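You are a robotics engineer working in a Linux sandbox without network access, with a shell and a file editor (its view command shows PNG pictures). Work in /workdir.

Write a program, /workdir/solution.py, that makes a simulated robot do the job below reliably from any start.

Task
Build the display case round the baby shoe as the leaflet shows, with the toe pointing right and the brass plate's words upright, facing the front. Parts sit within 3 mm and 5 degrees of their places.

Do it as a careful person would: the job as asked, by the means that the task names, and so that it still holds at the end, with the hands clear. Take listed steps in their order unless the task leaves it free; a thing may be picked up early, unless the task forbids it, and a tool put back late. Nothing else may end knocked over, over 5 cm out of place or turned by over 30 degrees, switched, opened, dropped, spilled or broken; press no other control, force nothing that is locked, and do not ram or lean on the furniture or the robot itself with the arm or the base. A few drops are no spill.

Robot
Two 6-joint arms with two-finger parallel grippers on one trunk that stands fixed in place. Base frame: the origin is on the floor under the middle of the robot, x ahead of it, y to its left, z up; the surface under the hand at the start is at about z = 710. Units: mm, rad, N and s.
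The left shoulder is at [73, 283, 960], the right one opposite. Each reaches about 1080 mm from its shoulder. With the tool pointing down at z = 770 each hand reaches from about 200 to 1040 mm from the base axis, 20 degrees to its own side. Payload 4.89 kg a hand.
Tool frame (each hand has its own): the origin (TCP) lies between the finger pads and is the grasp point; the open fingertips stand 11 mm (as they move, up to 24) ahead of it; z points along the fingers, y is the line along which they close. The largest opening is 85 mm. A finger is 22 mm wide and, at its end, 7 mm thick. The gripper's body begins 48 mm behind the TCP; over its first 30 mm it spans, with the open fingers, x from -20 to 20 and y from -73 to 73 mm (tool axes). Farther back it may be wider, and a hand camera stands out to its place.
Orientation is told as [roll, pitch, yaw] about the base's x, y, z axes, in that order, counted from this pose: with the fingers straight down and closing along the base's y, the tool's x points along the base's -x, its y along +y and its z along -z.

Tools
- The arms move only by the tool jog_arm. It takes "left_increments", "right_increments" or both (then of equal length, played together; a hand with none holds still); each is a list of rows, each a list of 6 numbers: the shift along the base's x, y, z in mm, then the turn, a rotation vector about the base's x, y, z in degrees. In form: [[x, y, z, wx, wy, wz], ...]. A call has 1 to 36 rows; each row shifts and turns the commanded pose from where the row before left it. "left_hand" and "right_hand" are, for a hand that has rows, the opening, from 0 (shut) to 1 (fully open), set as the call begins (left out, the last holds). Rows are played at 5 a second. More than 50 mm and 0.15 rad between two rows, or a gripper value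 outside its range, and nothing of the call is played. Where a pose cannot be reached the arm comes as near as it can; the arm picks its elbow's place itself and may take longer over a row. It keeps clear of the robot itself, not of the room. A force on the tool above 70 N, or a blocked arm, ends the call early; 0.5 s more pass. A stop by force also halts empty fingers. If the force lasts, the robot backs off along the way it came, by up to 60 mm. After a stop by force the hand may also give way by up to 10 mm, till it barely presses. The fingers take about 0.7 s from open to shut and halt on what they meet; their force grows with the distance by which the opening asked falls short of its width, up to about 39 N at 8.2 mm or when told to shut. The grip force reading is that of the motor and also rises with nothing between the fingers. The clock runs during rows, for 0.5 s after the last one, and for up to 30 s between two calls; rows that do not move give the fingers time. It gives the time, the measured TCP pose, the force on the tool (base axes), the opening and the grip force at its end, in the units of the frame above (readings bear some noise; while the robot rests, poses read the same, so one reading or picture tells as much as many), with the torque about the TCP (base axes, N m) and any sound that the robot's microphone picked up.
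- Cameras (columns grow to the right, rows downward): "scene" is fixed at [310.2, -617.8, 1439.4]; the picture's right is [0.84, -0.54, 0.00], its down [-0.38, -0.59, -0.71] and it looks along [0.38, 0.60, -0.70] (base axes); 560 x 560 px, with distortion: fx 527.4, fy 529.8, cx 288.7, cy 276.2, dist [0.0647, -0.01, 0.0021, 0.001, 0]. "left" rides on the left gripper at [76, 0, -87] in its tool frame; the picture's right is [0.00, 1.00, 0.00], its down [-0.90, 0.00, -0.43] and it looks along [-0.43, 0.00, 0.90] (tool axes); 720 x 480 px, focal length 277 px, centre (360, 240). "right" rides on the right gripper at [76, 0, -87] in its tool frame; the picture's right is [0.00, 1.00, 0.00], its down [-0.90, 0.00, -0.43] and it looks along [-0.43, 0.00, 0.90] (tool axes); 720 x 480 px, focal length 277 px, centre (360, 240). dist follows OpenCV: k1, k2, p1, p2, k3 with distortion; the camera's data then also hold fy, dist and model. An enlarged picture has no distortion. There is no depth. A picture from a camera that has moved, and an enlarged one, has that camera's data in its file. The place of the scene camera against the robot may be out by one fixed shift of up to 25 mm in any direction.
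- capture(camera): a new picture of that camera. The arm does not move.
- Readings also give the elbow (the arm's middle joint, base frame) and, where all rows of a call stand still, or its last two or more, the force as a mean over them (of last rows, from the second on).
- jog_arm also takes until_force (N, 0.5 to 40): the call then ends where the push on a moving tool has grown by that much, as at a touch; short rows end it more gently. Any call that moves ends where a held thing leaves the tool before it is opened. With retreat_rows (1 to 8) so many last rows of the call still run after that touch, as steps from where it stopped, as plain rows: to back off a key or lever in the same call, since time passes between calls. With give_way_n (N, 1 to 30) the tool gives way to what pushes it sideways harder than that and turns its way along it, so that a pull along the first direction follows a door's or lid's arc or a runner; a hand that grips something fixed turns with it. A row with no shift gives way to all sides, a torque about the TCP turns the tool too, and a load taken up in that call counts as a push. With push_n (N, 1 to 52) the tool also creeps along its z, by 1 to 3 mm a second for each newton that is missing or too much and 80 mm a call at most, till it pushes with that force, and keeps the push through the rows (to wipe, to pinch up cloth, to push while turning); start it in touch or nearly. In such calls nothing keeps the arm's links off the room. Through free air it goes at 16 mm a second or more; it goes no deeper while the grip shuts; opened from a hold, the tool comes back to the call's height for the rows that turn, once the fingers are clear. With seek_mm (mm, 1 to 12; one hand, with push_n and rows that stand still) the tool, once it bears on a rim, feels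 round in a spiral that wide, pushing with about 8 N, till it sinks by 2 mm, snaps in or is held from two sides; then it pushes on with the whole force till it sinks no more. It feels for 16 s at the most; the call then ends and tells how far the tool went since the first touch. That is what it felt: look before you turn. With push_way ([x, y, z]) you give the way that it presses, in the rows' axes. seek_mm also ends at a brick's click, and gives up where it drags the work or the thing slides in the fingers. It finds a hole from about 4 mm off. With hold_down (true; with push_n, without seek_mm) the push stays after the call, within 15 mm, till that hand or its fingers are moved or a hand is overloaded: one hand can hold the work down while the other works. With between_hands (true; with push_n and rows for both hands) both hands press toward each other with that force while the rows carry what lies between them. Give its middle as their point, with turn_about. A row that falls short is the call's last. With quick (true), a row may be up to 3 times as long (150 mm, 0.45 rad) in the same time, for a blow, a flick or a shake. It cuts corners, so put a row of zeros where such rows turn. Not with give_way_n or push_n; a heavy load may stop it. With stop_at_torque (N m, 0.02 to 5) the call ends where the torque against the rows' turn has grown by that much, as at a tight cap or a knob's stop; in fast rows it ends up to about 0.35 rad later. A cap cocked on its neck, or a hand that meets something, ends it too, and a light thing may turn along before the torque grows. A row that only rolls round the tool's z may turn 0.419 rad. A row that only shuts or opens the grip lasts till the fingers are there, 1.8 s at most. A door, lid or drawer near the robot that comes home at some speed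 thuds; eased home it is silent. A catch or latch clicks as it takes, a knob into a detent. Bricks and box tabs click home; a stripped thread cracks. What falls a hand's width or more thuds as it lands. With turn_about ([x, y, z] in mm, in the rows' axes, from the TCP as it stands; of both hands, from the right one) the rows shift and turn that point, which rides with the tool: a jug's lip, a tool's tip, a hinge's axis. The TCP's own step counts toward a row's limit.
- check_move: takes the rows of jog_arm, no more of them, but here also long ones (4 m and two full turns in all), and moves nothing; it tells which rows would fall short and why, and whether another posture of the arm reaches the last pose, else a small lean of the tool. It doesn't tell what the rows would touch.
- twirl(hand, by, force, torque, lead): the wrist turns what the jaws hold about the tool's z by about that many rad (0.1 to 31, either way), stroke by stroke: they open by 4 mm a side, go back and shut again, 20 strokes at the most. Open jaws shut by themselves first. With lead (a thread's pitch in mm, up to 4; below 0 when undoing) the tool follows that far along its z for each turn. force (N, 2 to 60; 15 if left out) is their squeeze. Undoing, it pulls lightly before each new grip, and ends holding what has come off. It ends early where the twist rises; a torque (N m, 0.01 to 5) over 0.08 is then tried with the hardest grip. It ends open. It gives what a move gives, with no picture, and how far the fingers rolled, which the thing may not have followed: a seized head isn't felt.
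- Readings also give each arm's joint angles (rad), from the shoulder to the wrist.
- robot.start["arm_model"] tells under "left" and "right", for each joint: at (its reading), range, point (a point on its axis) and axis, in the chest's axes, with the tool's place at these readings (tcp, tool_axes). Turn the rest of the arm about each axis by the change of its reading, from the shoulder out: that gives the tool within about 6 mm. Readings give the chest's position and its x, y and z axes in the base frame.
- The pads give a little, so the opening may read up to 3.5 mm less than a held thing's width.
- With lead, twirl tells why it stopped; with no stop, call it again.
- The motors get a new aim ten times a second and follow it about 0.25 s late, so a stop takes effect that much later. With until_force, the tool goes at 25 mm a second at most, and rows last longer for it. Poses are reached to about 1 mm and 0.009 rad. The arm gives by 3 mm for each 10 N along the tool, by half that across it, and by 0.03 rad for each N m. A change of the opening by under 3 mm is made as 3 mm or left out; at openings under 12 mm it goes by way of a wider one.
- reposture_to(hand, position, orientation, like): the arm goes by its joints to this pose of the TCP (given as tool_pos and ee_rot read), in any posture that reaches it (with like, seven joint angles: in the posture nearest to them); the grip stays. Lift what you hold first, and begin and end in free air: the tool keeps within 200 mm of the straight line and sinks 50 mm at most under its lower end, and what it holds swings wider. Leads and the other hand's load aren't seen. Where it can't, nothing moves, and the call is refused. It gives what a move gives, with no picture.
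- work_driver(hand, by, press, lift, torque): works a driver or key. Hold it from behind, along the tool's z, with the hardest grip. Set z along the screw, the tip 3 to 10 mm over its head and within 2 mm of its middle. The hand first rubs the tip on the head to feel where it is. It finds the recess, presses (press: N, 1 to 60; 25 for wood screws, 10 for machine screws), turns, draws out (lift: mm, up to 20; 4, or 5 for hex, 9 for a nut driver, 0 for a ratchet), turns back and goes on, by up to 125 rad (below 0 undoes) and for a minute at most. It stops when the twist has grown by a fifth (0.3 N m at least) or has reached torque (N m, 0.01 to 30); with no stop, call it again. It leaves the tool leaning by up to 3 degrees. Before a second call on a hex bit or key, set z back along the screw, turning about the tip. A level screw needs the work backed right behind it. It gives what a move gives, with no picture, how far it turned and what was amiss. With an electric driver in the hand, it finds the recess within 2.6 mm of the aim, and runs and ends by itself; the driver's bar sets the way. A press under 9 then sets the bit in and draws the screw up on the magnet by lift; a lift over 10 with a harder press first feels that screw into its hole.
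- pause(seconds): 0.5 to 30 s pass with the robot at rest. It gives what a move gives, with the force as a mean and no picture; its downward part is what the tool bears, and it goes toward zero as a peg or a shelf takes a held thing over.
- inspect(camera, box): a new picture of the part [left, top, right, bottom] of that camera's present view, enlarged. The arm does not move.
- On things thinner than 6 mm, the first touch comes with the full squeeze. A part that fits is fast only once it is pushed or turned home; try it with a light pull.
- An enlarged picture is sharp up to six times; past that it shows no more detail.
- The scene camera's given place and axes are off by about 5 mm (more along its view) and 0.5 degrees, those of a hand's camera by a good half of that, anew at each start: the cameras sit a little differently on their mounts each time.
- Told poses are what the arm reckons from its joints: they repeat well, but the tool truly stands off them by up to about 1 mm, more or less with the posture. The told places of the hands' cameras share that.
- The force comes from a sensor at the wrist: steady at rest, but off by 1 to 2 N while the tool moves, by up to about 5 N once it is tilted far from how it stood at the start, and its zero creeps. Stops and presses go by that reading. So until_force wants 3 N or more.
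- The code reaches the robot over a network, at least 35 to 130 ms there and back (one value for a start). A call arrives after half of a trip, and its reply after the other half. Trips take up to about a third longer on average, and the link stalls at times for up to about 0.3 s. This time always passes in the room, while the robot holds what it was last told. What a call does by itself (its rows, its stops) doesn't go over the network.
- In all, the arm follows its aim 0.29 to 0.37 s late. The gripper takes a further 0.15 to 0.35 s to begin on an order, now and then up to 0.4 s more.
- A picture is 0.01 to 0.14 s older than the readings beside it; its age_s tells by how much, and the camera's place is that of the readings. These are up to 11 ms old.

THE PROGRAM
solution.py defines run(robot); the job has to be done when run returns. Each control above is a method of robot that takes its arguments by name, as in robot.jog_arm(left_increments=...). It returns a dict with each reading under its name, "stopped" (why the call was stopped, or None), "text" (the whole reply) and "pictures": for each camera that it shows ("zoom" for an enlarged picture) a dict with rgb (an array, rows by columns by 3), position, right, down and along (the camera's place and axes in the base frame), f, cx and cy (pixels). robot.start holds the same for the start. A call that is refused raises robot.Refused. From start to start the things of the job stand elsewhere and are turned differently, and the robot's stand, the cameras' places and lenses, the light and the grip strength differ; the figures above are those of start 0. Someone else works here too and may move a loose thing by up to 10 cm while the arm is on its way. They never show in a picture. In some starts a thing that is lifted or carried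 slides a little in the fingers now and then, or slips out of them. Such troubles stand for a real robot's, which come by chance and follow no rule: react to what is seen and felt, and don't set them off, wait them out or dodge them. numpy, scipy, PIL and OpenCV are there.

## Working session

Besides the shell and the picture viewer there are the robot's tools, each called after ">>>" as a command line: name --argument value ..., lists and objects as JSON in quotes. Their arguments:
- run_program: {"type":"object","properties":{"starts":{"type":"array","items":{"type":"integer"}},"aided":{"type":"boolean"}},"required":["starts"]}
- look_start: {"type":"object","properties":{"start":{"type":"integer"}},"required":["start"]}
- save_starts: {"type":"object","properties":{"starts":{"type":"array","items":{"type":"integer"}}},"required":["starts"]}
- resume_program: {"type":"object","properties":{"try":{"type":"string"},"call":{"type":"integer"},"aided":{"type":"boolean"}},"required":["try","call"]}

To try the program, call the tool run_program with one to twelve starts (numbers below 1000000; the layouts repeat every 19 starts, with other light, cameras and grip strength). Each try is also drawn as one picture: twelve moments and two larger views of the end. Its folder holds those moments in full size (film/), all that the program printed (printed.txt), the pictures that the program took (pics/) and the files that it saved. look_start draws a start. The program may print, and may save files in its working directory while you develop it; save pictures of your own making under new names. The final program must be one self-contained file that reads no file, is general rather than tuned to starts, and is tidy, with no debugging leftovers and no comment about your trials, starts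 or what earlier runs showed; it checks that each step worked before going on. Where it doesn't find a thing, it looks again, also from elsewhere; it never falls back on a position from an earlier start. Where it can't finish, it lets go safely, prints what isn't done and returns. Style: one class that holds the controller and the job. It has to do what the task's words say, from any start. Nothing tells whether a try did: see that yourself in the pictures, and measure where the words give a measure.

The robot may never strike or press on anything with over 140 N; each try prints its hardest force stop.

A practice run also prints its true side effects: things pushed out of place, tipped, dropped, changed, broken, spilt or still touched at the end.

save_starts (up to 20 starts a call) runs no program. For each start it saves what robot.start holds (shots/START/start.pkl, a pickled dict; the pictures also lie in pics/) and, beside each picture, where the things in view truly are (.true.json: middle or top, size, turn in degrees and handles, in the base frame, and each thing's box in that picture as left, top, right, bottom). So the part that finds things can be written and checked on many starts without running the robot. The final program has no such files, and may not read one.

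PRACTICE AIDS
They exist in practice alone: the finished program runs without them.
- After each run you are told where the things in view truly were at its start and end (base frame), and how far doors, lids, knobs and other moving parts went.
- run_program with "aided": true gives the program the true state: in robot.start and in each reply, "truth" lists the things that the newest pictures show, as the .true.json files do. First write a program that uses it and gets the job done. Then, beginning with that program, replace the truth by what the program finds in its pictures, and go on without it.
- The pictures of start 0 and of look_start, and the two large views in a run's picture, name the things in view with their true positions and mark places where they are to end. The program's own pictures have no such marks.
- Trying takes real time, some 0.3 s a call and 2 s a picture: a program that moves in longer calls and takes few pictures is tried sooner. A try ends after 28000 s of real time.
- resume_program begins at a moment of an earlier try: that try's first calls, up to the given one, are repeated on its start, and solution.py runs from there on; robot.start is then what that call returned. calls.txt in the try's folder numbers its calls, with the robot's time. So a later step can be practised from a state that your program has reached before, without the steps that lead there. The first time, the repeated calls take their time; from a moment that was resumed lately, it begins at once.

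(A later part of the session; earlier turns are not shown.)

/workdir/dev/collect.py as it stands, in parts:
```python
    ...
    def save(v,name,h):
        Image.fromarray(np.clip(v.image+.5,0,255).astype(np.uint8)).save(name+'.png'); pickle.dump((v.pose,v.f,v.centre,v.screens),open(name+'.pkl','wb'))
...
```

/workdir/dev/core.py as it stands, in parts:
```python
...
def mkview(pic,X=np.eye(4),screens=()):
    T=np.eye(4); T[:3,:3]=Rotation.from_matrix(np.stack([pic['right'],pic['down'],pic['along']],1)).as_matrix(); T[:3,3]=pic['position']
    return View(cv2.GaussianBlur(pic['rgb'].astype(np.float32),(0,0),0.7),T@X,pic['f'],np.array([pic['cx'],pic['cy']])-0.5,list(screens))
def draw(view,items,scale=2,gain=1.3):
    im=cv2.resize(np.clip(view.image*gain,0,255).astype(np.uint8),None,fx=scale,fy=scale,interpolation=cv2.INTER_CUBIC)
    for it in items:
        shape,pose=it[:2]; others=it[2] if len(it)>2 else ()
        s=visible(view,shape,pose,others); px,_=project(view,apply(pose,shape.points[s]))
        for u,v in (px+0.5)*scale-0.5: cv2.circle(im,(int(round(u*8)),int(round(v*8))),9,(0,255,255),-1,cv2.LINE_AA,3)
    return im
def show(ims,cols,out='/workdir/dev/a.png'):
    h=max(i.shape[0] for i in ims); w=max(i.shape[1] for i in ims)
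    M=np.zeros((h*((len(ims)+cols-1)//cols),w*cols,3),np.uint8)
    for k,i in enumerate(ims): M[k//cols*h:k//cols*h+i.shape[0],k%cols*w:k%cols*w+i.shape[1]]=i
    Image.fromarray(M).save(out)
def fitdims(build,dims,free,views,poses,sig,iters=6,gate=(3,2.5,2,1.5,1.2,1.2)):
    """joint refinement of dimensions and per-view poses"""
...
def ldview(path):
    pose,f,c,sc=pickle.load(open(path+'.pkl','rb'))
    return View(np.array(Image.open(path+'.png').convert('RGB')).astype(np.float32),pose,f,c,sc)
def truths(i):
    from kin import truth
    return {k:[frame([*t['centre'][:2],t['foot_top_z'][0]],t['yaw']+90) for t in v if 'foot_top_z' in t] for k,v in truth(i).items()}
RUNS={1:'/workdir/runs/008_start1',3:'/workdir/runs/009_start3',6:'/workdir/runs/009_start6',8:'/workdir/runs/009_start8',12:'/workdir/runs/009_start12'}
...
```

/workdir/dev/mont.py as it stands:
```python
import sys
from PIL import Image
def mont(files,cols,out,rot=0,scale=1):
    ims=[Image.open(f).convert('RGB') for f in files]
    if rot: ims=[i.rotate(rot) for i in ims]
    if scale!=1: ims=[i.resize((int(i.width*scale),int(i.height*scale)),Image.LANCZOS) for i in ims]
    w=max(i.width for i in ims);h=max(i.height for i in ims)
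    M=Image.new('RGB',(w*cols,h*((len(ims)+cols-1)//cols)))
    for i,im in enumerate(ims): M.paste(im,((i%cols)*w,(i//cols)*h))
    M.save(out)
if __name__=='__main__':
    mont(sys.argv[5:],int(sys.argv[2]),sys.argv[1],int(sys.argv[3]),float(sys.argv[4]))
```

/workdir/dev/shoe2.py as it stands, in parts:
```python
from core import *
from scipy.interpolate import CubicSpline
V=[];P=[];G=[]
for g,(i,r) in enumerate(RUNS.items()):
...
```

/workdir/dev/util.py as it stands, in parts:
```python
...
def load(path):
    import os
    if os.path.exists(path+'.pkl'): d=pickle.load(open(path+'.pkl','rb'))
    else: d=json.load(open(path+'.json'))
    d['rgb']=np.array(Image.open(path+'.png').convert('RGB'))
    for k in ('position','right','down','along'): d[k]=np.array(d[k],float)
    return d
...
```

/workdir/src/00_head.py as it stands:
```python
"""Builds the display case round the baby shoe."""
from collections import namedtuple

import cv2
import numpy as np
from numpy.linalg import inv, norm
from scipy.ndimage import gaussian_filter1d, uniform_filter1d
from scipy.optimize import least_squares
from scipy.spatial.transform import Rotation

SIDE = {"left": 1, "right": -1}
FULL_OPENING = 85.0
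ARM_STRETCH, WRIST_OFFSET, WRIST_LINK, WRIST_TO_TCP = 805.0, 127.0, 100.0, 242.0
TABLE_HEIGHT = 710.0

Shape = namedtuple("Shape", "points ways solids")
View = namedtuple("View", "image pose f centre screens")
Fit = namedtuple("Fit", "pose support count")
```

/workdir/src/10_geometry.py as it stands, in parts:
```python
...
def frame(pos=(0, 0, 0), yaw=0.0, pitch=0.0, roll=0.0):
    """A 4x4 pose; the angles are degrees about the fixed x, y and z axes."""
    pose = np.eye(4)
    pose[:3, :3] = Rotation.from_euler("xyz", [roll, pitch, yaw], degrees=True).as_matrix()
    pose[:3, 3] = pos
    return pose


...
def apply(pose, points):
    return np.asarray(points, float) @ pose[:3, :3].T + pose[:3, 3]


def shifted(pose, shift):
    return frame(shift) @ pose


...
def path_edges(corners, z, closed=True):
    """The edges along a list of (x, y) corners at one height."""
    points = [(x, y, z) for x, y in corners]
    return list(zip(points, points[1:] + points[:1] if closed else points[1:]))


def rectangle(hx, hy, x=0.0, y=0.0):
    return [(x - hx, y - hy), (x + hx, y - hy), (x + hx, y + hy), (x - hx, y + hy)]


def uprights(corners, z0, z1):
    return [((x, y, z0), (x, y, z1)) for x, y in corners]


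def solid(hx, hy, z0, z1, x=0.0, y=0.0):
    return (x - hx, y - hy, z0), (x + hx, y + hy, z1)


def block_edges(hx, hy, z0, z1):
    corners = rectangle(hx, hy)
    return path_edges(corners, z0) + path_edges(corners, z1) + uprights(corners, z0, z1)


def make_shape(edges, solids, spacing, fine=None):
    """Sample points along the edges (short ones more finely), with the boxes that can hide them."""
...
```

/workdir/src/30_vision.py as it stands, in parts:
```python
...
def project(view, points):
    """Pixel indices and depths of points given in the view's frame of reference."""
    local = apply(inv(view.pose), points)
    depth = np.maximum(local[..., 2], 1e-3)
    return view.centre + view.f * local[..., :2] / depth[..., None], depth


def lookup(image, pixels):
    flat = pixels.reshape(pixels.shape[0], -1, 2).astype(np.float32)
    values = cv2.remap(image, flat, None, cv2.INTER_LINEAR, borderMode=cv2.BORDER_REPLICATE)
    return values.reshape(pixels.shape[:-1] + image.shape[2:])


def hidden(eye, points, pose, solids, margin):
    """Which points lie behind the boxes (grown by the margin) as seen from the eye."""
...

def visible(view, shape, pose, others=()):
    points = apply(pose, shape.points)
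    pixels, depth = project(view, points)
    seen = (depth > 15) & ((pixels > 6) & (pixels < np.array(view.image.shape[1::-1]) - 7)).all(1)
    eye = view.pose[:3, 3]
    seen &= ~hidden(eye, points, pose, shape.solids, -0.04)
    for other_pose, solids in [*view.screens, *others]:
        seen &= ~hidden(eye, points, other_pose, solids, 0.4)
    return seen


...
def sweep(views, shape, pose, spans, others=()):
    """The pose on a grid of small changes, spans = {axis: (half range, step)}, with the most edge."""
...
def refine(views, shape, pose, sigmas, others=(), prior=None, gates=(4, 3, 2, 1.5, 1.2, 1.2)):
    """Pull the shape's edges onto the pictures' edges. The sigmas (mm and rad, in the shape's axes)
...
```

View /workdir/dev/a.png

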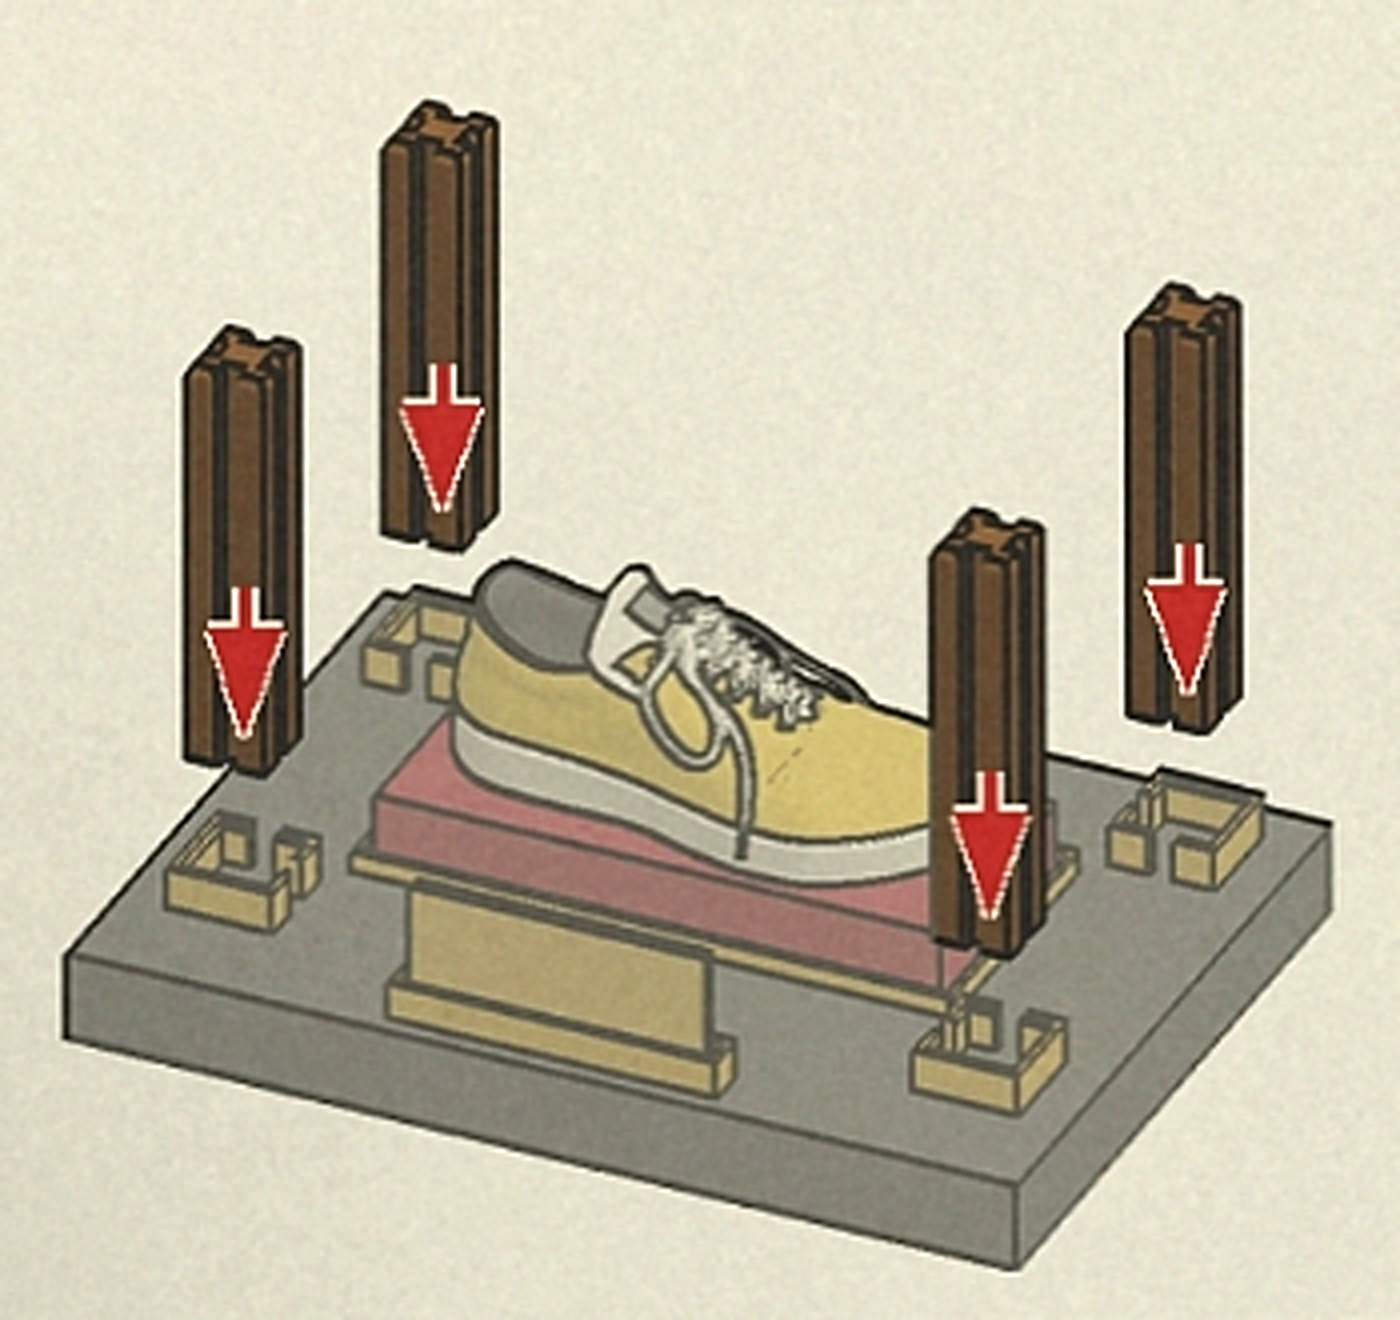

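```bash
cd /workdir; cat > src/20_shapes.py <<'E'
# ---------------------------------------------------------------- the kit
# A part's frame has its origin in the middle of its underside, x from front to back and z up.
# The plinth's origin is the middle of the case, on top of the stone. Lengths are in mm.

BOARD_HEIGHT, PLINTH_HEIGHT, PAD_HEIGHT, POST_HEIGHT = 8.0, 24.0, 18.0, 100.0
SOCKET_X, SOCKET_Y, SLOT_X, PLINTH_FRONT = 50.0, 88.0, -78.0, -88.0


def plinth_shape():
    """The brass fittings: four sockets, the frame for the pad and the slot for the plate."""
    outer, mouth, inner, gap = 12.45, 10.53, 9.35, 2.8
    edges, solids = [], [solid(80, 112, -PLINTH_HEIGHT, 0, -8)]
    for sx, sy in rectangle(1, 1):
        def placed(corners):
            return [(sx * (SOCKET_X + x), sy * (SOCKET_Y + y)) for x, y in corners]
        for r, z in ((outer, 0), (outer, 9.9), (mouth, 9.9), (inner, 8.6), (inner, 0)):
            edges += path_edges(placed([(-r, gap), (-r, r), (r, r), (r, -r), (gap, -r)]), z, False)
            edges += path_edges(placed([(-r, -gap), (-r, -r), (-gap, -r)]), z, False)
        for r, top in ((mouth, 9.9), (inner, 8.6)):
            for wall in (((r, -outer), (outer, outer)), ((-outer, r), (outer, outer)),
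                         ((-outer, gap), (-r, outer)), ((-outer, -outer), (-r, -gap)),
                         ((gap, -outer), (outer, -r)), ((-outer, -outer), (-gap, -r))):
                ends = np.array(placed(wall))
                solids.append(((*ends.min(0), 0), (*ends.max(0), top)))
    for x, hx, hy, top in ((0, 32.78, 70.78, 4.9), (SLOT_X, 5.05, 38.75, 8.9)):
        for inset, z in ((0, 0), (0, top), (1.63, top), (3.12, top - 1.6), (3.12, 0)):
            edges += path_edges(rectangle(hx - inset, hy - inset, x), z)
        for wall, z in ((1.63, top), (3.12, top - 1.6)):
            for side in (-1, 1):
                solids += [solid(wall / 2, hy, 0, z, x + side * (hx - wall / 2)),
                           solid(hx, wall / 2, 0, z, x, side * (hy - wall / 2))]
    return make_shape(edges, solids, 3.0)


def post_shape():
    """A square post with a groove in each side; the grooves flare out at the top."""
    core, groove, mouth, crown, half, shoulder = 5.03, 1.83, 3.03, 8.03, 9.0, POST_HEIGHT - 2
    edges, solids = [], [solid(core, core, 0, POST_HEIGHT)]
    for sx, sy in rectangle(1, 1):
        rib = [(sx * x, sy * y) for x, y in
               ((core, groove), (half, groove), (half, half), (groove, half), (groove, core))]
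        top = [(sx * x, sy * y) for x, y in
               ((core, 0), (core, mouth), (crown, mouth), (crown, crown), (mouth, crown), (mouth, core), (0, core))]
        edges += path_edges(top, POST_HEIGHT, False) + path_edges(rib, shoulder, False) + path_edges(rib, 0, False)
        edges += uprights(rib[1:4], 0, shoulder)
        for low, high, z in ((groove, half, shoulder), (mouth, crown, POST_HEIGHT)):
            solids.append(solid((high - low) / 2, (high - low) / 2, 0, z, sx * (high + low) / 2, sy * (high + low) / 2))
    return make_shape(edges, solids, 4.0, 1.5)


def shoe_shape():
    """The sole, the rim of the opening and the tongue with its label; the toe points along -y."""
    welt = smooth_path([(0.3, -59.5), (16.3, -53.3), (24.5, -38.4), (23.5, -20.6), (15.7, 1.9), (15.1, 23.8),
                        (15.7, 43.7), (8.6, 55.6), (0.8, 57.5), (-7.9, 56.2), (-16, 45.5), (-17.8, 23.6),
                        (-20.5, 3.8), (-25.3, -19), (-22.7, -37.8), (-13, -52.6), (0.3, -59.5)], 6, "periodic")
    welt = np.c_[welt, 11.9 + 3 * np.maximum(0, (-welt[:, 1] - 15) / 45) ** 2]
    outward = np.cross(np.gradient(welt, axis=0), [0, 0, 1])
    sole = welt + 1.3 * outward / norm(outward, axis=1, keepdims=True) - [0, 0, 10.2]
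    rim = smooth_path([(13.7, 23.9, 34.9), (13.7, 35.8, 33.8), (9.6, 49.2, 39.5), (0.8, 52.8, 42.4),
                       (-10.2, 49.4, 39.8), (-14.2, 35.7, 33.7), (-14.4, 24.5, 34.8)], 5)
    tongue = smooth_path([(13.4, 22.9, 43.4), (7.6, 22.6, 47.7), (-0.2, 23.1, 49.6), (-9, 22.7, 47.8),
                          (-15.3, 22.8, 43.4)], 3)
    label = [(4.6, 10.7, 41.9), (4.2, 17.7, 46.7), (-6.6, 17.7, 46.7), (-6.2, 10.7, 41.9)]
    solids = []
    for y in np.arange(-55, 56, 5):
        near = welt[np.abs(welt[:, 1] - y) < 4.5, 0]
        low, high = near[near < 0].max() + 0.8, near[near > 0].min() - 0.8
        top = np.interp(y, [-55, -40, -20, 10, 20, 25, 52, 56], [15, 19, 22, 35, 35, 27, 29, 18])
        solids += [((low, y - 2.5, 0), (high, y + 2.5, 17)), ((0.8 * low, y - 2.5, 0), (0.8 * high, y + 2.5, top))]
    return make_shape([edge for path in (welt, sole, rim, tongue, label) for edge in zip(path, path[1:])], solids, 2.5)


def block_shape(hx, hy, height, spacing):
    return make_shape(block_edges(hx, hy, 0, height), [solid(hx, hy, 0, height)], spacing, 0.75)


def fingertip_lead(opening):
    """How far the fingertips stand ahead of the grasp point."""
    return np.sqrt(57.5 ** 2 - (opening / 2 - 5.7) ** 2) - 33.0


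def hand_solids(opening):
    """Boxes round the gripper and its camera. The hand's frame has z toward the wrist and
    y along the jaws' travel; the camera is on its -x side."""
    half, tip = opening / 2, -fingertip_lead(opening)
    solids = [solid(20, 38, 60, 90), solid(38, 38, 85, 240), solid(12, 18, 85, 135, 47), solid(20, 18, 90, 128, -86)]
    for depth, inner, outer, z0, z1 in ((11, half, half + 8, tip, tip + 20),
                                        (11.5, half, half + 14, tip + 20, tip + 40),
                                        (13.5, half, half + 31, tip + 40, tip + 62),
                                        (11, half + 15, max(68, half + 31), tip + 55, 95),
                                        (19.5, min(half, 7), half + 14, tip + 42, 85)):
        solids += [solid(depth, (outer - inner) / 2, z0, z1, 0, side * (outer + inner) / 2) for side in (-1, 1)]
    return np.array(solids, float)
E
python - <<'E'
s=open('/workdir/src/10_geometry.py').read()
s=s.replace('def rectangle(','''def smooth_path(knots, steps, ends="natural"):
    return CubicSpline(np.arange(len(knots)), knots, bc_type=ends)(np.arange((len(knots) - 1) * steps + 1) / steps)


def rectangle(''')
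open('/workdir/src/10_geometry.py','w').write(s)
s=open('/workdir/src/00_head.py').read()
s=s.replace('from scipy.ndimage','from scipy.interpolate import CubicSpline\nfrom scipy.ndimage')
open('/workdir/src/00_head.py','w').write(s)
E
cd dev; cp a.png leaf4.png; python - <<'E'
from core import *
def pts(h): return np.array([(-88,112,0),(-88,-112,0),(72,-112,0),(72,112,0),(-88,112,-24),(-88,-112,-24),(72,-112,-24),(-59,97,h),(-59,97,h+98),(41,-79,h),(41,-79,h+98),(-59,-79,h),(-59,-79,h+98),(41,97,h),(41,97,h+98),(-29,67,18),(-83,38.75,9),(-83,-38.75,9)],float)
uv=np.array([(66,956),(1017,1183),(1332,822),(387,593),(66,1037),(1017,1271),(1332,909),(186,759),(186,375),(1128,718),(1128,330),(932,940),(932,553),(383,535),(383,150),(376,799),(388,986),(716,1064)],float)
def pr(x,P):
    q=np.c_[P,np.ones(len(P))]@x[:8].reshape(2,4).T
    return q/(1+(q-700)@x[8:10]*1e-4)[:,None]
r=least_squares(lambda x:(pr(x,pts(x[10]))-uv).ravel(),[2,-4,0,700,-2,-1,-4,850,0,0,40]); print(r.x,np.abs(r.fun).max(),r.fun.std())
im=np.array(Image.open('leaf4.png')); sh=shoe_shape()
for u,v in pr(r.x,sh.points+[0,0,18]): cv2.circle(im,(int(u),int(v)),2,(0,0,255),-1)
for u,v in pr(r.x,block_shape(29,67,18,4).points): cv2.circle(im,(int(u),int(v)),1,(0,255,0),-1)
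Image.fromarray(cv2.resize(im[530:1020,330:1100],None,fx=1.6,fy=1.6)).save('a.png')
E
```

```text
[  1.98  -4.25  -0.03 716.52  -2.25  -1.03  -3.91 869.41   0.03   0.02  36.75] 10.025693225715258 2.7420263031881413
```

View /workdir/dev/a.png

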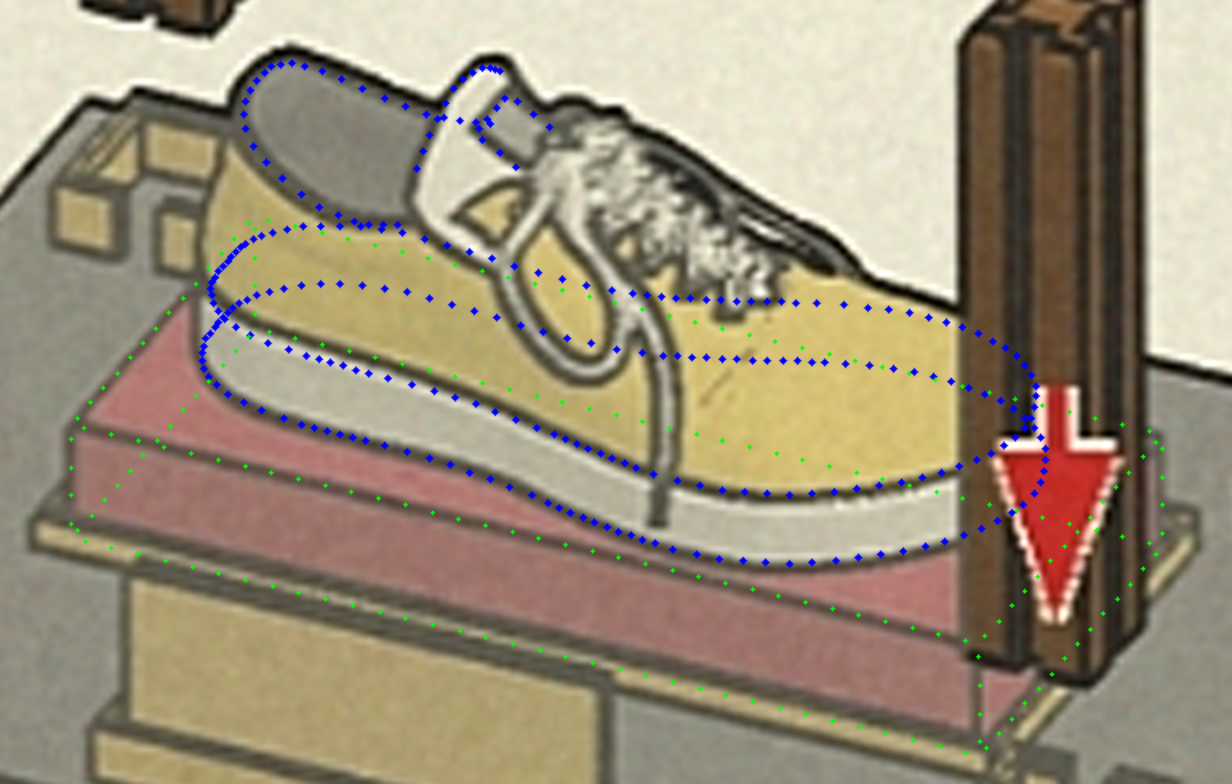

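```bash
cd /workdir; python dev/mont.py dev/a.png 2 0 1 runs/009_start3/lid0.png runs/009_start3/lid1.png runs/009_start3/lidboard.png runs/009_start3/paneboard.png runs/003_start0/plate_b.png runs/003_start0/pane.png
```

```text
(no output)
```

View /workdir/dev/a.png

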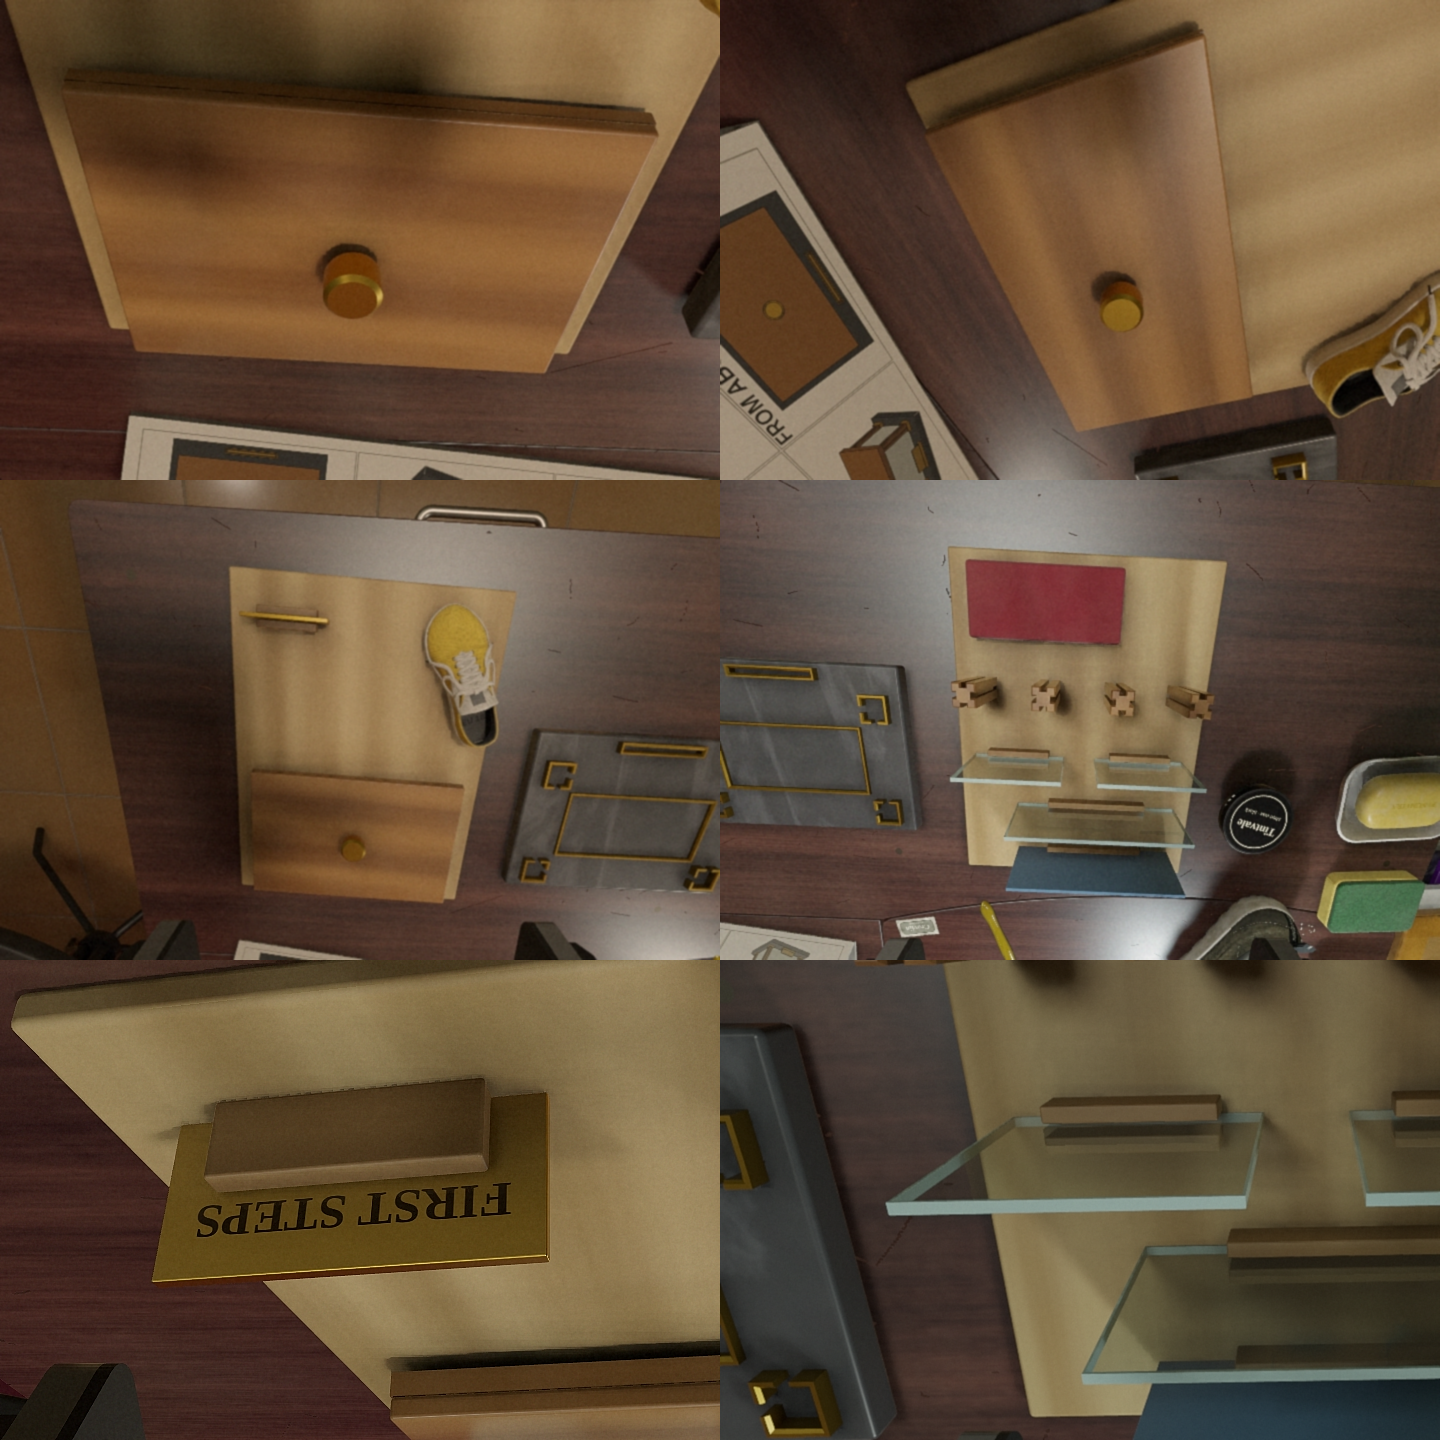

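```bash
cd /workdir/dev; cat > d5.py <<'E'
from core import *
def circle(r,n=16): return [(r*np.cos(a),r*np.sin(a)) for a in np.arange(n)*2*np.pi/n]
def lid(hx,hy,top,r1,r2,z2,kz,sx,sy):
    E=path_edges(rectangle(hx,hy),top)+path_edges(rectangle(sx,sy),0)+path_edges(circle(r1),kz)+path_edges(circle(r2),z2)+path_edges(rectangle(hx,hy),5)
    return make_shape(E,[solid(hx,hy,5,top),solid(sx,sy,0,5),solid(8.4,8.4,top,kz)],5.)
V=[];P=[]
for i,r in RUNS.items():
    T=truths(i)['case lid'][0]; T[2,3]=718
    for k in range(2):
        v=ldview(f'{r}/lid{k}'); sh=lid(64.5,102.5,15,10,12,40,42,64,102)
        V.append(v); P.append(refine([v],sh,sweep([v],sh,T,{0:(2,.3),1:(2,.3),5:(.015,.002)}),np.array([1,1,.01,.001,.001,.01])).pose)
d,P=fitdims(lid,dict(hx=64.5,hy=102.5,top=15,r1=10,r2=12,z2=40,kz=42,sx=64,sy=102),'hx hy top r1 r2 z2 kz sx sy'.split(),V,P,np.array([1,1,.02,.0005,.0005,.01]),gate=(3,3,2.5,2,2,1.5,1.5,1.2))
ims=[draw(V[k],[(lid(**d),P[k])],1) for k in (0,1,2,5)]
def rack(hy,gi,go,h,py,ph):
    E=[];S=[]
    for s in(-1,1):
        c=rectangle((go-gi)/2,hy,s*(go+gi)/2); E+=path_edges(c,0)+path_edges(c,h)+uprights(c,0,h); S.append(solid((go-gi)/2,hy,0,h,s*(go+gi)/2))
    return make_shape(E+block_edges(1.5,py,0,ph),S+([solid(1.5,py,0,ph)] if py<40 else []),3.)
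T=truths(0)
for names,key,py,ph,hy,h in((['plate','plate_b'],'brass plate',35,32,24,14),(['pane'],'short pane',44.5,99,26.5,16),(['pane'],'long pane',82.5,99,49.5,16)):
    VV=[mkview(load('../runs/003_start0/'+n)) for n in names]; P0=T[key][-1]; sh=rack(hy,2,8,h,py,ph)
    PP=[refine([v],sh,sweep([v],sh,P0,{0:(6,.4),1:(6,.4),2:(5,.5),5:(.02,.007)}),np.array([3,3,3,.02,.02,.02])).pose for v in VV]
    d,PP=fitdims(rack,dict(hy=hy,gi=2,go=8,h=h,py=py,ph=ph),'hy gi go h'.split(),VV,PP,np.array([3,3,3,.02,.02,.02]),gate=(6,5,4,3,3,2.5,2,2,1.5,1.5,1.2))
    ims+=[draw(v,[(rack(**d),p)],1) for v,p in zip(VV,PP)]
show([cv2.resize(i,None,fx=.72,fy=.72,interpolation=cv2.INTER_AREA) for i in ims],3)
E
python d5.py
```

```text
hx=65.37(0.02) hy=104.10(0.02) top=13.15(0.04) r1=10.06(0.04) r2=11.92(0.04) z2=38.82(0.07) kz=41.18(0.07) sx=66.28(0.04) sy=102.33(0.91)
hy=24.91(0.03) gi=2.07(0.01) go=8.46(0.02) h=15.40(0.02)
hy=29.37(0.05) gi=2.44(0.02) go=7.91(0.03) h=16.84(0.14)
hy=53.16(0.15) gi=2.11(0.03) go=7.42(0.05) h=15.61(0.12)
```

View /workdir/dev/a.png

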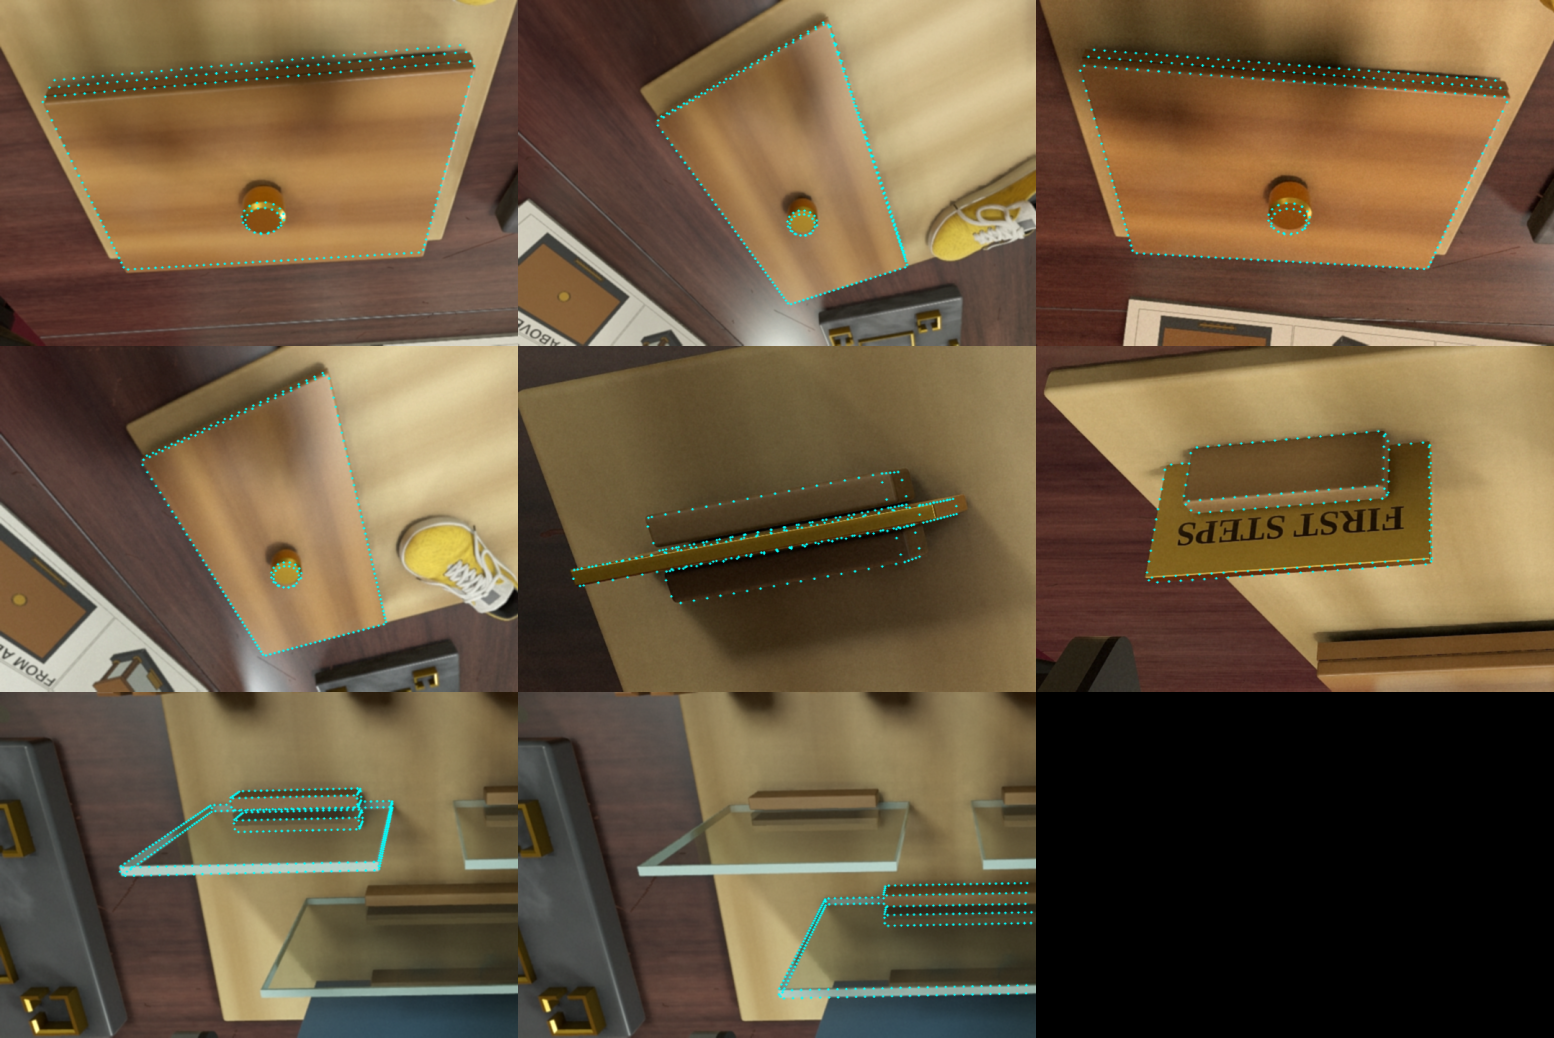

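```bash
cd /workdir; cat > src/00_head.py <<'E'
"""Builds the display case round the baby shoe."""
from collections import namedtuple
from dataclasses import dataclass
from functools import cache
from itertools import product

import cv2
import numpy as np
from numpy.linalg import inv, norm
from scipy.interpolate import CubicSpline
from scipy.ndimage import gaussian_filter1d, uniform_filter1d
from scipy.optimize import least_squares
from scipy.spatial.transform import Rotation

SIDE = {"left": 1, "right": -1}
FULL_OPENING = 85.0
ARM_STRETCH, WRIST_OFFSET, WRIST_LINK, WRIST_TO_TCP = 805.0, 127.0, 100.0, 242.0
TABLE_HEIGHT = 710.0

Shape = namedtuple("Shape", "points ways solids spots")
View = namedtuple("View", "image pose f centre screens")
Fit = namedtuple("Fit", "pose support count")

E
python - <<'E'
s=open('/workdir/src/10_geometry.py').read()
a=s.index('def block_edges')
s=s[:a]+'''def block_edges(hx, hy, z0, z1, x=0.0, y=0.0):
    corners = rectangle(hx, hy, x, y)
    return path_edges(corners, z0) + path_edges(corners, z1) + uprights(corners, z0, z1)


def spots(colour, xs, ys, zs):
    """A grid of points that show a colour."""
    return [(*point, *colour) for point in product(xs, ys, zs)]


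def make_shape(edges, solids, spacing, fine=None, paint=()):
    """Sample points along the edges (short ones more finely), with the boxes that can hide them."""
    points, ways = [], []
    for a, b in np.array(edges, float):
        length = norm(b - a)
        count = max(1, round(length / (fine if fine and length < 8 else spacing)))
        points += [a + (b - a) * (k + 0.5) / count for k in range(count)]
        ways += [(b - a) / length] * count
    return Shape(np.array(points), np.array(ways), np.array(solids, float).reshape(-1, 2, 3),
                 np.array(paint, float).reshape(-1, 5))


'''
open('/workdir/src/10_geometry.py','w').write(s)
s=open('/workdir/src/20_shapes.py').read()
s=s.replace('''PLINTH_FRONT = 50.0, 88.0, -78.0, -88.0
''','''PLINTH_FRONT = 50.0, 88.0, -78.0, -88.0

# Colours as log(red / green) and log(green / blue).
STONE, BRASS, PLY, OAK, WALNUT = (0.01, 0.02), (0.25, 0.95), (0.11, 0.31), (0.29, 0.45), (0.3, 0.48)
FELT, CANVAS, LACE, GLASS, BLUE = (0.7, -0.06), (0.14, 0.84), (0.06, 0.12), (-0.1, 0.03), (-0.3, -0.22)
''')
s=s.replace('''    return make_shape(edges, solids, 3.0)
''','''    paint = spots(STONE, (-75, -50, -20, 0, 20, 50), (-55, 55), [0]) + spots(STONE, (-75, -20, 20), (-95, 95), [0])
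    return make_shape(edges, solids, 3.0, paint=paint)


def stone_shape():
    """The plinth as it shows from afar."""
    fittings = plinth_shape()
    edges = path_edges(rectangle(80, 112, -8), -1) + path_edges(rectangle(32, 70), 4)
    edges += path_edges(rectangle(5, 38, SLOT_X), 8)
    for x, y in rectangle(SOCKET_X, SOCKET_Y):
        edges += path_edges(rectangle(12, 12, x, y), 8)
    return make_shape(edges, fittings.solids[:1], 10.0, paint=fittings.spots)


def board_shape():
    """The board with the racks in which the panes wait."""
    edges = path_edges(rectangle(150, 120), 0)
    for x, y, half in RACKS:
        edges += path_edges(rectangle(8, half, x, y), 16)
    paint = spots(PLY, (-140, -70, -10), (-105, -60, 0, 60, 105), [0]) + spots(PLY, (50, 100), (-100, 0, 110), [0])
    return make_shape(edges, [solid(150, 120, -BOARD_HEIGHT, 0)], 10.0, paint=paint)
''')
s=s.replace('''
# Colours as''','''RACKS = ((25, 60, 30), (25, -60, 30), (75, 20, 53), (125, 20, 53))

# Colours as''')
s=s.replace('''    return make_shape(edges, solids, 4.0, 1.5)
''','''    paint = spots(WALNUT, (-9.1, 9.1), (-5.5, 5.5), (20, 50, 80)) + spots(WALNUT, (-5.5, 5.5), (-9.1, 9.1), (20, 50, 80))
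    return make_shape(edges, solids, 4.0, 1.5, paint + spots(WALNUT, (-3, 3), (-3, 3), [POST_HEIGHT]))
''')
a=s.index('    return make_shape([edge for path in (welt'); b=s.index('def fingertip_lead')
s=s[:a]+'''    paint = spots(CANVAS, (-12, 0, 12), (-48, -38, -28), [23]) + spots(LACE, [0], (-15, -10), [32])
    paint += spots(LACE, (-8, 0, 8), (4, 21), [43]) + spots(STONE, (-6, 6), (32, 44), [38])
    edges = [edge for path in (welt, sole, rim, tongue, label) for edge in zip(path, path[1:])]
    return make_shape(edges, solids, 2.5, paint=paint)


def pad_shape():
    edges = path_edges(rectangle(28.6, 66.6), 0.4) + path_edges(rectangle(28.6, 66.6), PAD_HEIGHT - 0.4)
    paint = spots(FELT, (-22, 0, 22), np.linspace(-60, 60, 5), (0, PAD_HEIGHT))
    return make_shape(edges + uprights(rectangle(28.6, 66.6), 1, PAD_HEIGHT - 1),
                      [solid(28.6, 66.6, 0.4, PAD_HEIGHT - 0.4)], 3.0, paint=paint)


def sheet_shape(half, height, colour):
    """A sheet, 3 mm thick. Glass hides nothing and shows its colour at the edges alone."""
    edges = block_edges(1.5, half, 0, height)
    paint = spots(colour, [0], np.linspace(-0.9, 0.9, 7) * half, [height])
    if colour == GLASS:
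        return make_shape(edges, [], 3.0, 0.75, paint)
    paint += spots(colour, (-1.6, 1.6), np.linspace(-0.9, 0.9, 5) * half, (0.6 * height, 0.9 * height))
    return make_shape(edges, [solid(1.5, half, 0, height)], 3.0, 0.75, paint)


def lid_shape():
    """The lid has a 5 mm skirt and a round knob."""
    ring = np.array([(np.cos(a), np.sin(a)) for a in np.arange(16) * np.pi / 8])
    edges = path_edges(rectangle(65.4, 104), 13.3) + path_edges(10 * ring, 41.3) + path_edges(12 * ring, 39)
    paint = spots(OAK, (-55, -30, 30, 55), np.linspace(-92, 92, 5), [13.4])
    return make_shape(edges, [solid(65.4, 104, 0, 13.3), solid(8.4, 8.4, 13.3, 41.3)], 4.0, paint=paint)


'''+s[b:]
open('/workdir/src/20_shapes.py','w').write(s)
s=open('/workdir/src/30_vision.py').read()
s=s.replace('''def visible(view, shape, pose, others=()):
    points = apply(pose, shape.points)
''','''def visible(view, shape, pose, others=(), points=None):
    """Which of the shape's edge points (or other points of it) the view shows."""
    points = apply(pose, shape.points if points is None else points)
''')
s+='''

def colour_match(colours, colour):
    logs = np.log(colours + 8)
    return np.exp(-0.5 * (((logs[..., :2] - logs[..., 1:] - colour) / (0.1 + 0.15 * norm(colour, axis=-1, keepdims=True))) ** 2).sum(-1))


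def paint_match(view, shape, pose, others=()):
    """How well the view shows the shape's colours, from 0 to 1."""
    shown = shape.spots[visible(view, shape, pose, others, shape.spots[:, :3])]
    if not len(shown):
        return 0.5
    return colour_match(lookup(view.image, project(view, apply(pose, shown[:, :3]))[0]), shown[:, 3:]).mean()


def search(view, shape, centre, reach, postures, count=5, step=2.0):
    """The likeliest poses of a shape within reach of the centre. Each posture gives a turn and a height;
    the picture is redrawn as seen from above at each height and the shape's edges and colours slid over it."""
    cells = int(reach / step)
    rim = int(norm(shape.points, axis=1).max() / step) + 2
    ticks = np.arange(-cells - rim, cells + rim + 1) * step
    xs, ys = np.meshgrid(centre[0] + ticks, centre[1] + ticks, indexing="ij")
    eye = view.pose[:3, 3]
    image = cv2.GaussianBlur(view.image, (0, 0), 0.3 * step * view.f / norm(eye - [*centre[:2], TABLE_HEIGHT]))
    outline = np.ones(image.shape[:2], np.float32)
    outline[[0, -1]] = outline[:, [0, -1]] = 0
    for pose, solids in view.screens:
        for box in solids:
            corners = project(view, apply(pose, list(product(*box.T))))[0]
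            cv2.fillConvexPoly(outline, cv2.convexHull(np.clip(corners, -5000, 5000).astype(np.int32)), 0)

    @cache
    def layer(height):
        pixels = project(view, np.dstack([xs, ys, np.full_like(xs, height)]))[0]
        colours = lookup(image, pixels)
        dx, dy = np.gradient(np.log(colours + 25), axis=(0, 1))
        return colours, lookup(outline, pixels), (dx * dx).sum(2), (dx * dy).sum(2), (dy * dy).sum(2)

    @cache
    def feature(height, kind):
        colours, clear, xx, xy, yy = layer(height)
        if isinstance(kind, tuple):
            return (colour_match(colours, np.array(kind)) * clear).astype(np.float32)
        heading = np.arctan2(ys - eye[1], xs - eye[0]) if kind == "upright" else kind * np.pi / 12
        nx, ny = -np.sin(heading), np.cos(heading)
        across = np.maximum(nx * nx * xx + 2 * nx * ny * xy + ny * ny * yy, 0)
        edge = np.sqrt(across) * (across / (xx + yy + 1e-9)) ** 2
        edge = cv2.dilate((clear * edge / (edge + 0.06)).astype(np.float32), np.ones((2, 2)))
        return edge - 0.5 * cv2.blur(edge, (11, 11))

    best, chosen = np.full((2 * cells + 1,) * 2, -1, np.float32), np.zeros((2 * cells + 1,) * 2, int)
    for index, posture in enumerate(postures):
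        pose = shifted(posture, [*centre[:2], 0])
        seen = np.flatnonzero(~hidden(eye, apply(pose, shape.points), pose, shape.solids, -0.04))
        seen = seen[::len(seen) // 150 + 1]
        ways = shape.ways[seen] @ posture[:3, :3].T
        kinds = ["upright" if abs(z) > 0.8 else round(np.arctan2(y, x) * 12 / np.pi) % 12 for x, y, z in ways]
        shown = shape.spots[~hidden(eye, apply(pose, shape.spots[:, :3]), pose, shape.solids, -0.04)]
        score = np.zeros_like(best)
        for points, keys, weight in ((shape.points[seen], kinds, 1.0), (shown[:, :3], map(tuple, shown[:, 3:]), 0.5)):
            for (x, y, z), key in zip(apply(posture, points), keys):
                row, column = rim + round(x / step), rim + round(y / step)
                window = feature(4 * round(z / 4), key)[row:row + len(best), column:column + len(best)]
                cv2.scaleAdd(window, weight / len(points), score, score)
        chosen[score > best] = index
        best = np.maximum(best, score)
    poses = []
    for _ in range(count):
        row, column = np.unravel_index(best.argmax(), best.shape)
        poses.append(shifted(postures[chosen[row, column]], [xs[row + rim, 0], ys[0, column + rim], 0]))
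        best[max(row - 4, 0):row + 5, max(column - 4, 0):column + 5] = -1
    return poses
'''
open('/workdir/src/30_vision.py','w').write(s)
E
cat > dev/t_search.py <<'E'
from core import *
import time
K={'stone plinth':(stone_shape(),734,range(-45,46,3)),'pane board':(board_shape(),718,range(-45,46,2)),'felt pad':(pad_shape(),718,range(-90,90,4)),'baby shoe':(shoe_shape(),718,range(-180,180,6)),
 'case lid':(lid_shape(),718,range(-90,90,3)),'brass plate':(sheet_shape(35,32,BRASS),718,range(-90,90,6)),'corner post':(post_shape(),718,range(-45,45,15)),
 'short pane':(sheet_shape(44.5,99,GLASS),718,range(-90,90,4)),'long pane':(sheet_shape(82.5,99,GLASS),718,range(-90,90,3)),'back panel':(sheet_shape(82.5,99,BLUE),718,range(-90,90,3))}
for name,(sh,z,yaws) in K.items():
  print(name)
  for i,r in RUNS.items():
    T=truths(i); tr=T[name]
    if name=='stone plinth': tr=[tr[0]@frame([8,0,0])]
    h='left' if tr[0][1,3]>0 or name in('felt pad','corner post','short pane') else 'right'
    v=ldview(f'{r}/survey_{h}'); t=time.time()
    C=search(v,sh,[760,SIDE[h]*200],330,[frame([0,0,z],y) for y in yaws],5); t=time.time()-t
    out=[]
    for c in C:
        f=refine([v],sh,sweep([v],sh,c,{0:(3,1),1:(3,1),5:(.04,.02)}),np.array([3,3,3,.01,.01,.05]))
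        d=min(norm(f.pose[:2,3]-q[:2,3]) for q in tr)
        out.append(f"{'*' if d<10 else ' '}{d:4.0f} {f.support:.2f} {paint_match(v,sh,f.pose):.2f}")
    print(f'{i:3d} {t:.1f}s',' |'.join(out))
E
cd dev; python t_search.py
```

```text
stone plinth
  1 0.8s *   2 0.99 0.91 |*   6 0.97 0.96 |*   3 1.00 0.92 |*   6 0.96 0.95 |*   4 0.91 0.89
  3 0.6s *   3 0.99 0.61 |*   6 0.99 0.60 |*   3 1.00 0.61 |   11 0.98 0.50 |   38 0.73 0.48
  6 0.6s *   5 1.00 0.92 |*   5 0.97 0.93 |*   5 1.00 0.93 |*   6 0.71 0.78 |   18 0.68 0.73
  8 0.8s *   2 0.99 0.97 |*   4 0.90 0.96 |*   4 0.94 0.97 |*   2 0.98 0.97 |*   7 0.96 0.90
 12 0.8s *   3 0.99 0.95 |*   3 0.99 0.95 |*   2 0.99 0.95 |*   6 0.95 0.87 |   25 0.69 0.69
pane board
  1 0.6s *   3 0.97 0.83 |*   8 0.81 0.77 |*   3 0.97 0.83 |   37 0.71 0.65 |   18 0.67 0.71
  3 0.8s *   3 0.94 0.82 |   11 0.89 0.66 |*   3 0.94 0.82 |   10 0.77 0.70 |   39 0.72 0.64Traceback (most recent call last):
  File "/workdir/dev/t_search.py", line 9, in <module>
    T=truths(i); tr=T[name]
                    ~^^^^^^
KeyError: 'pane board'
```

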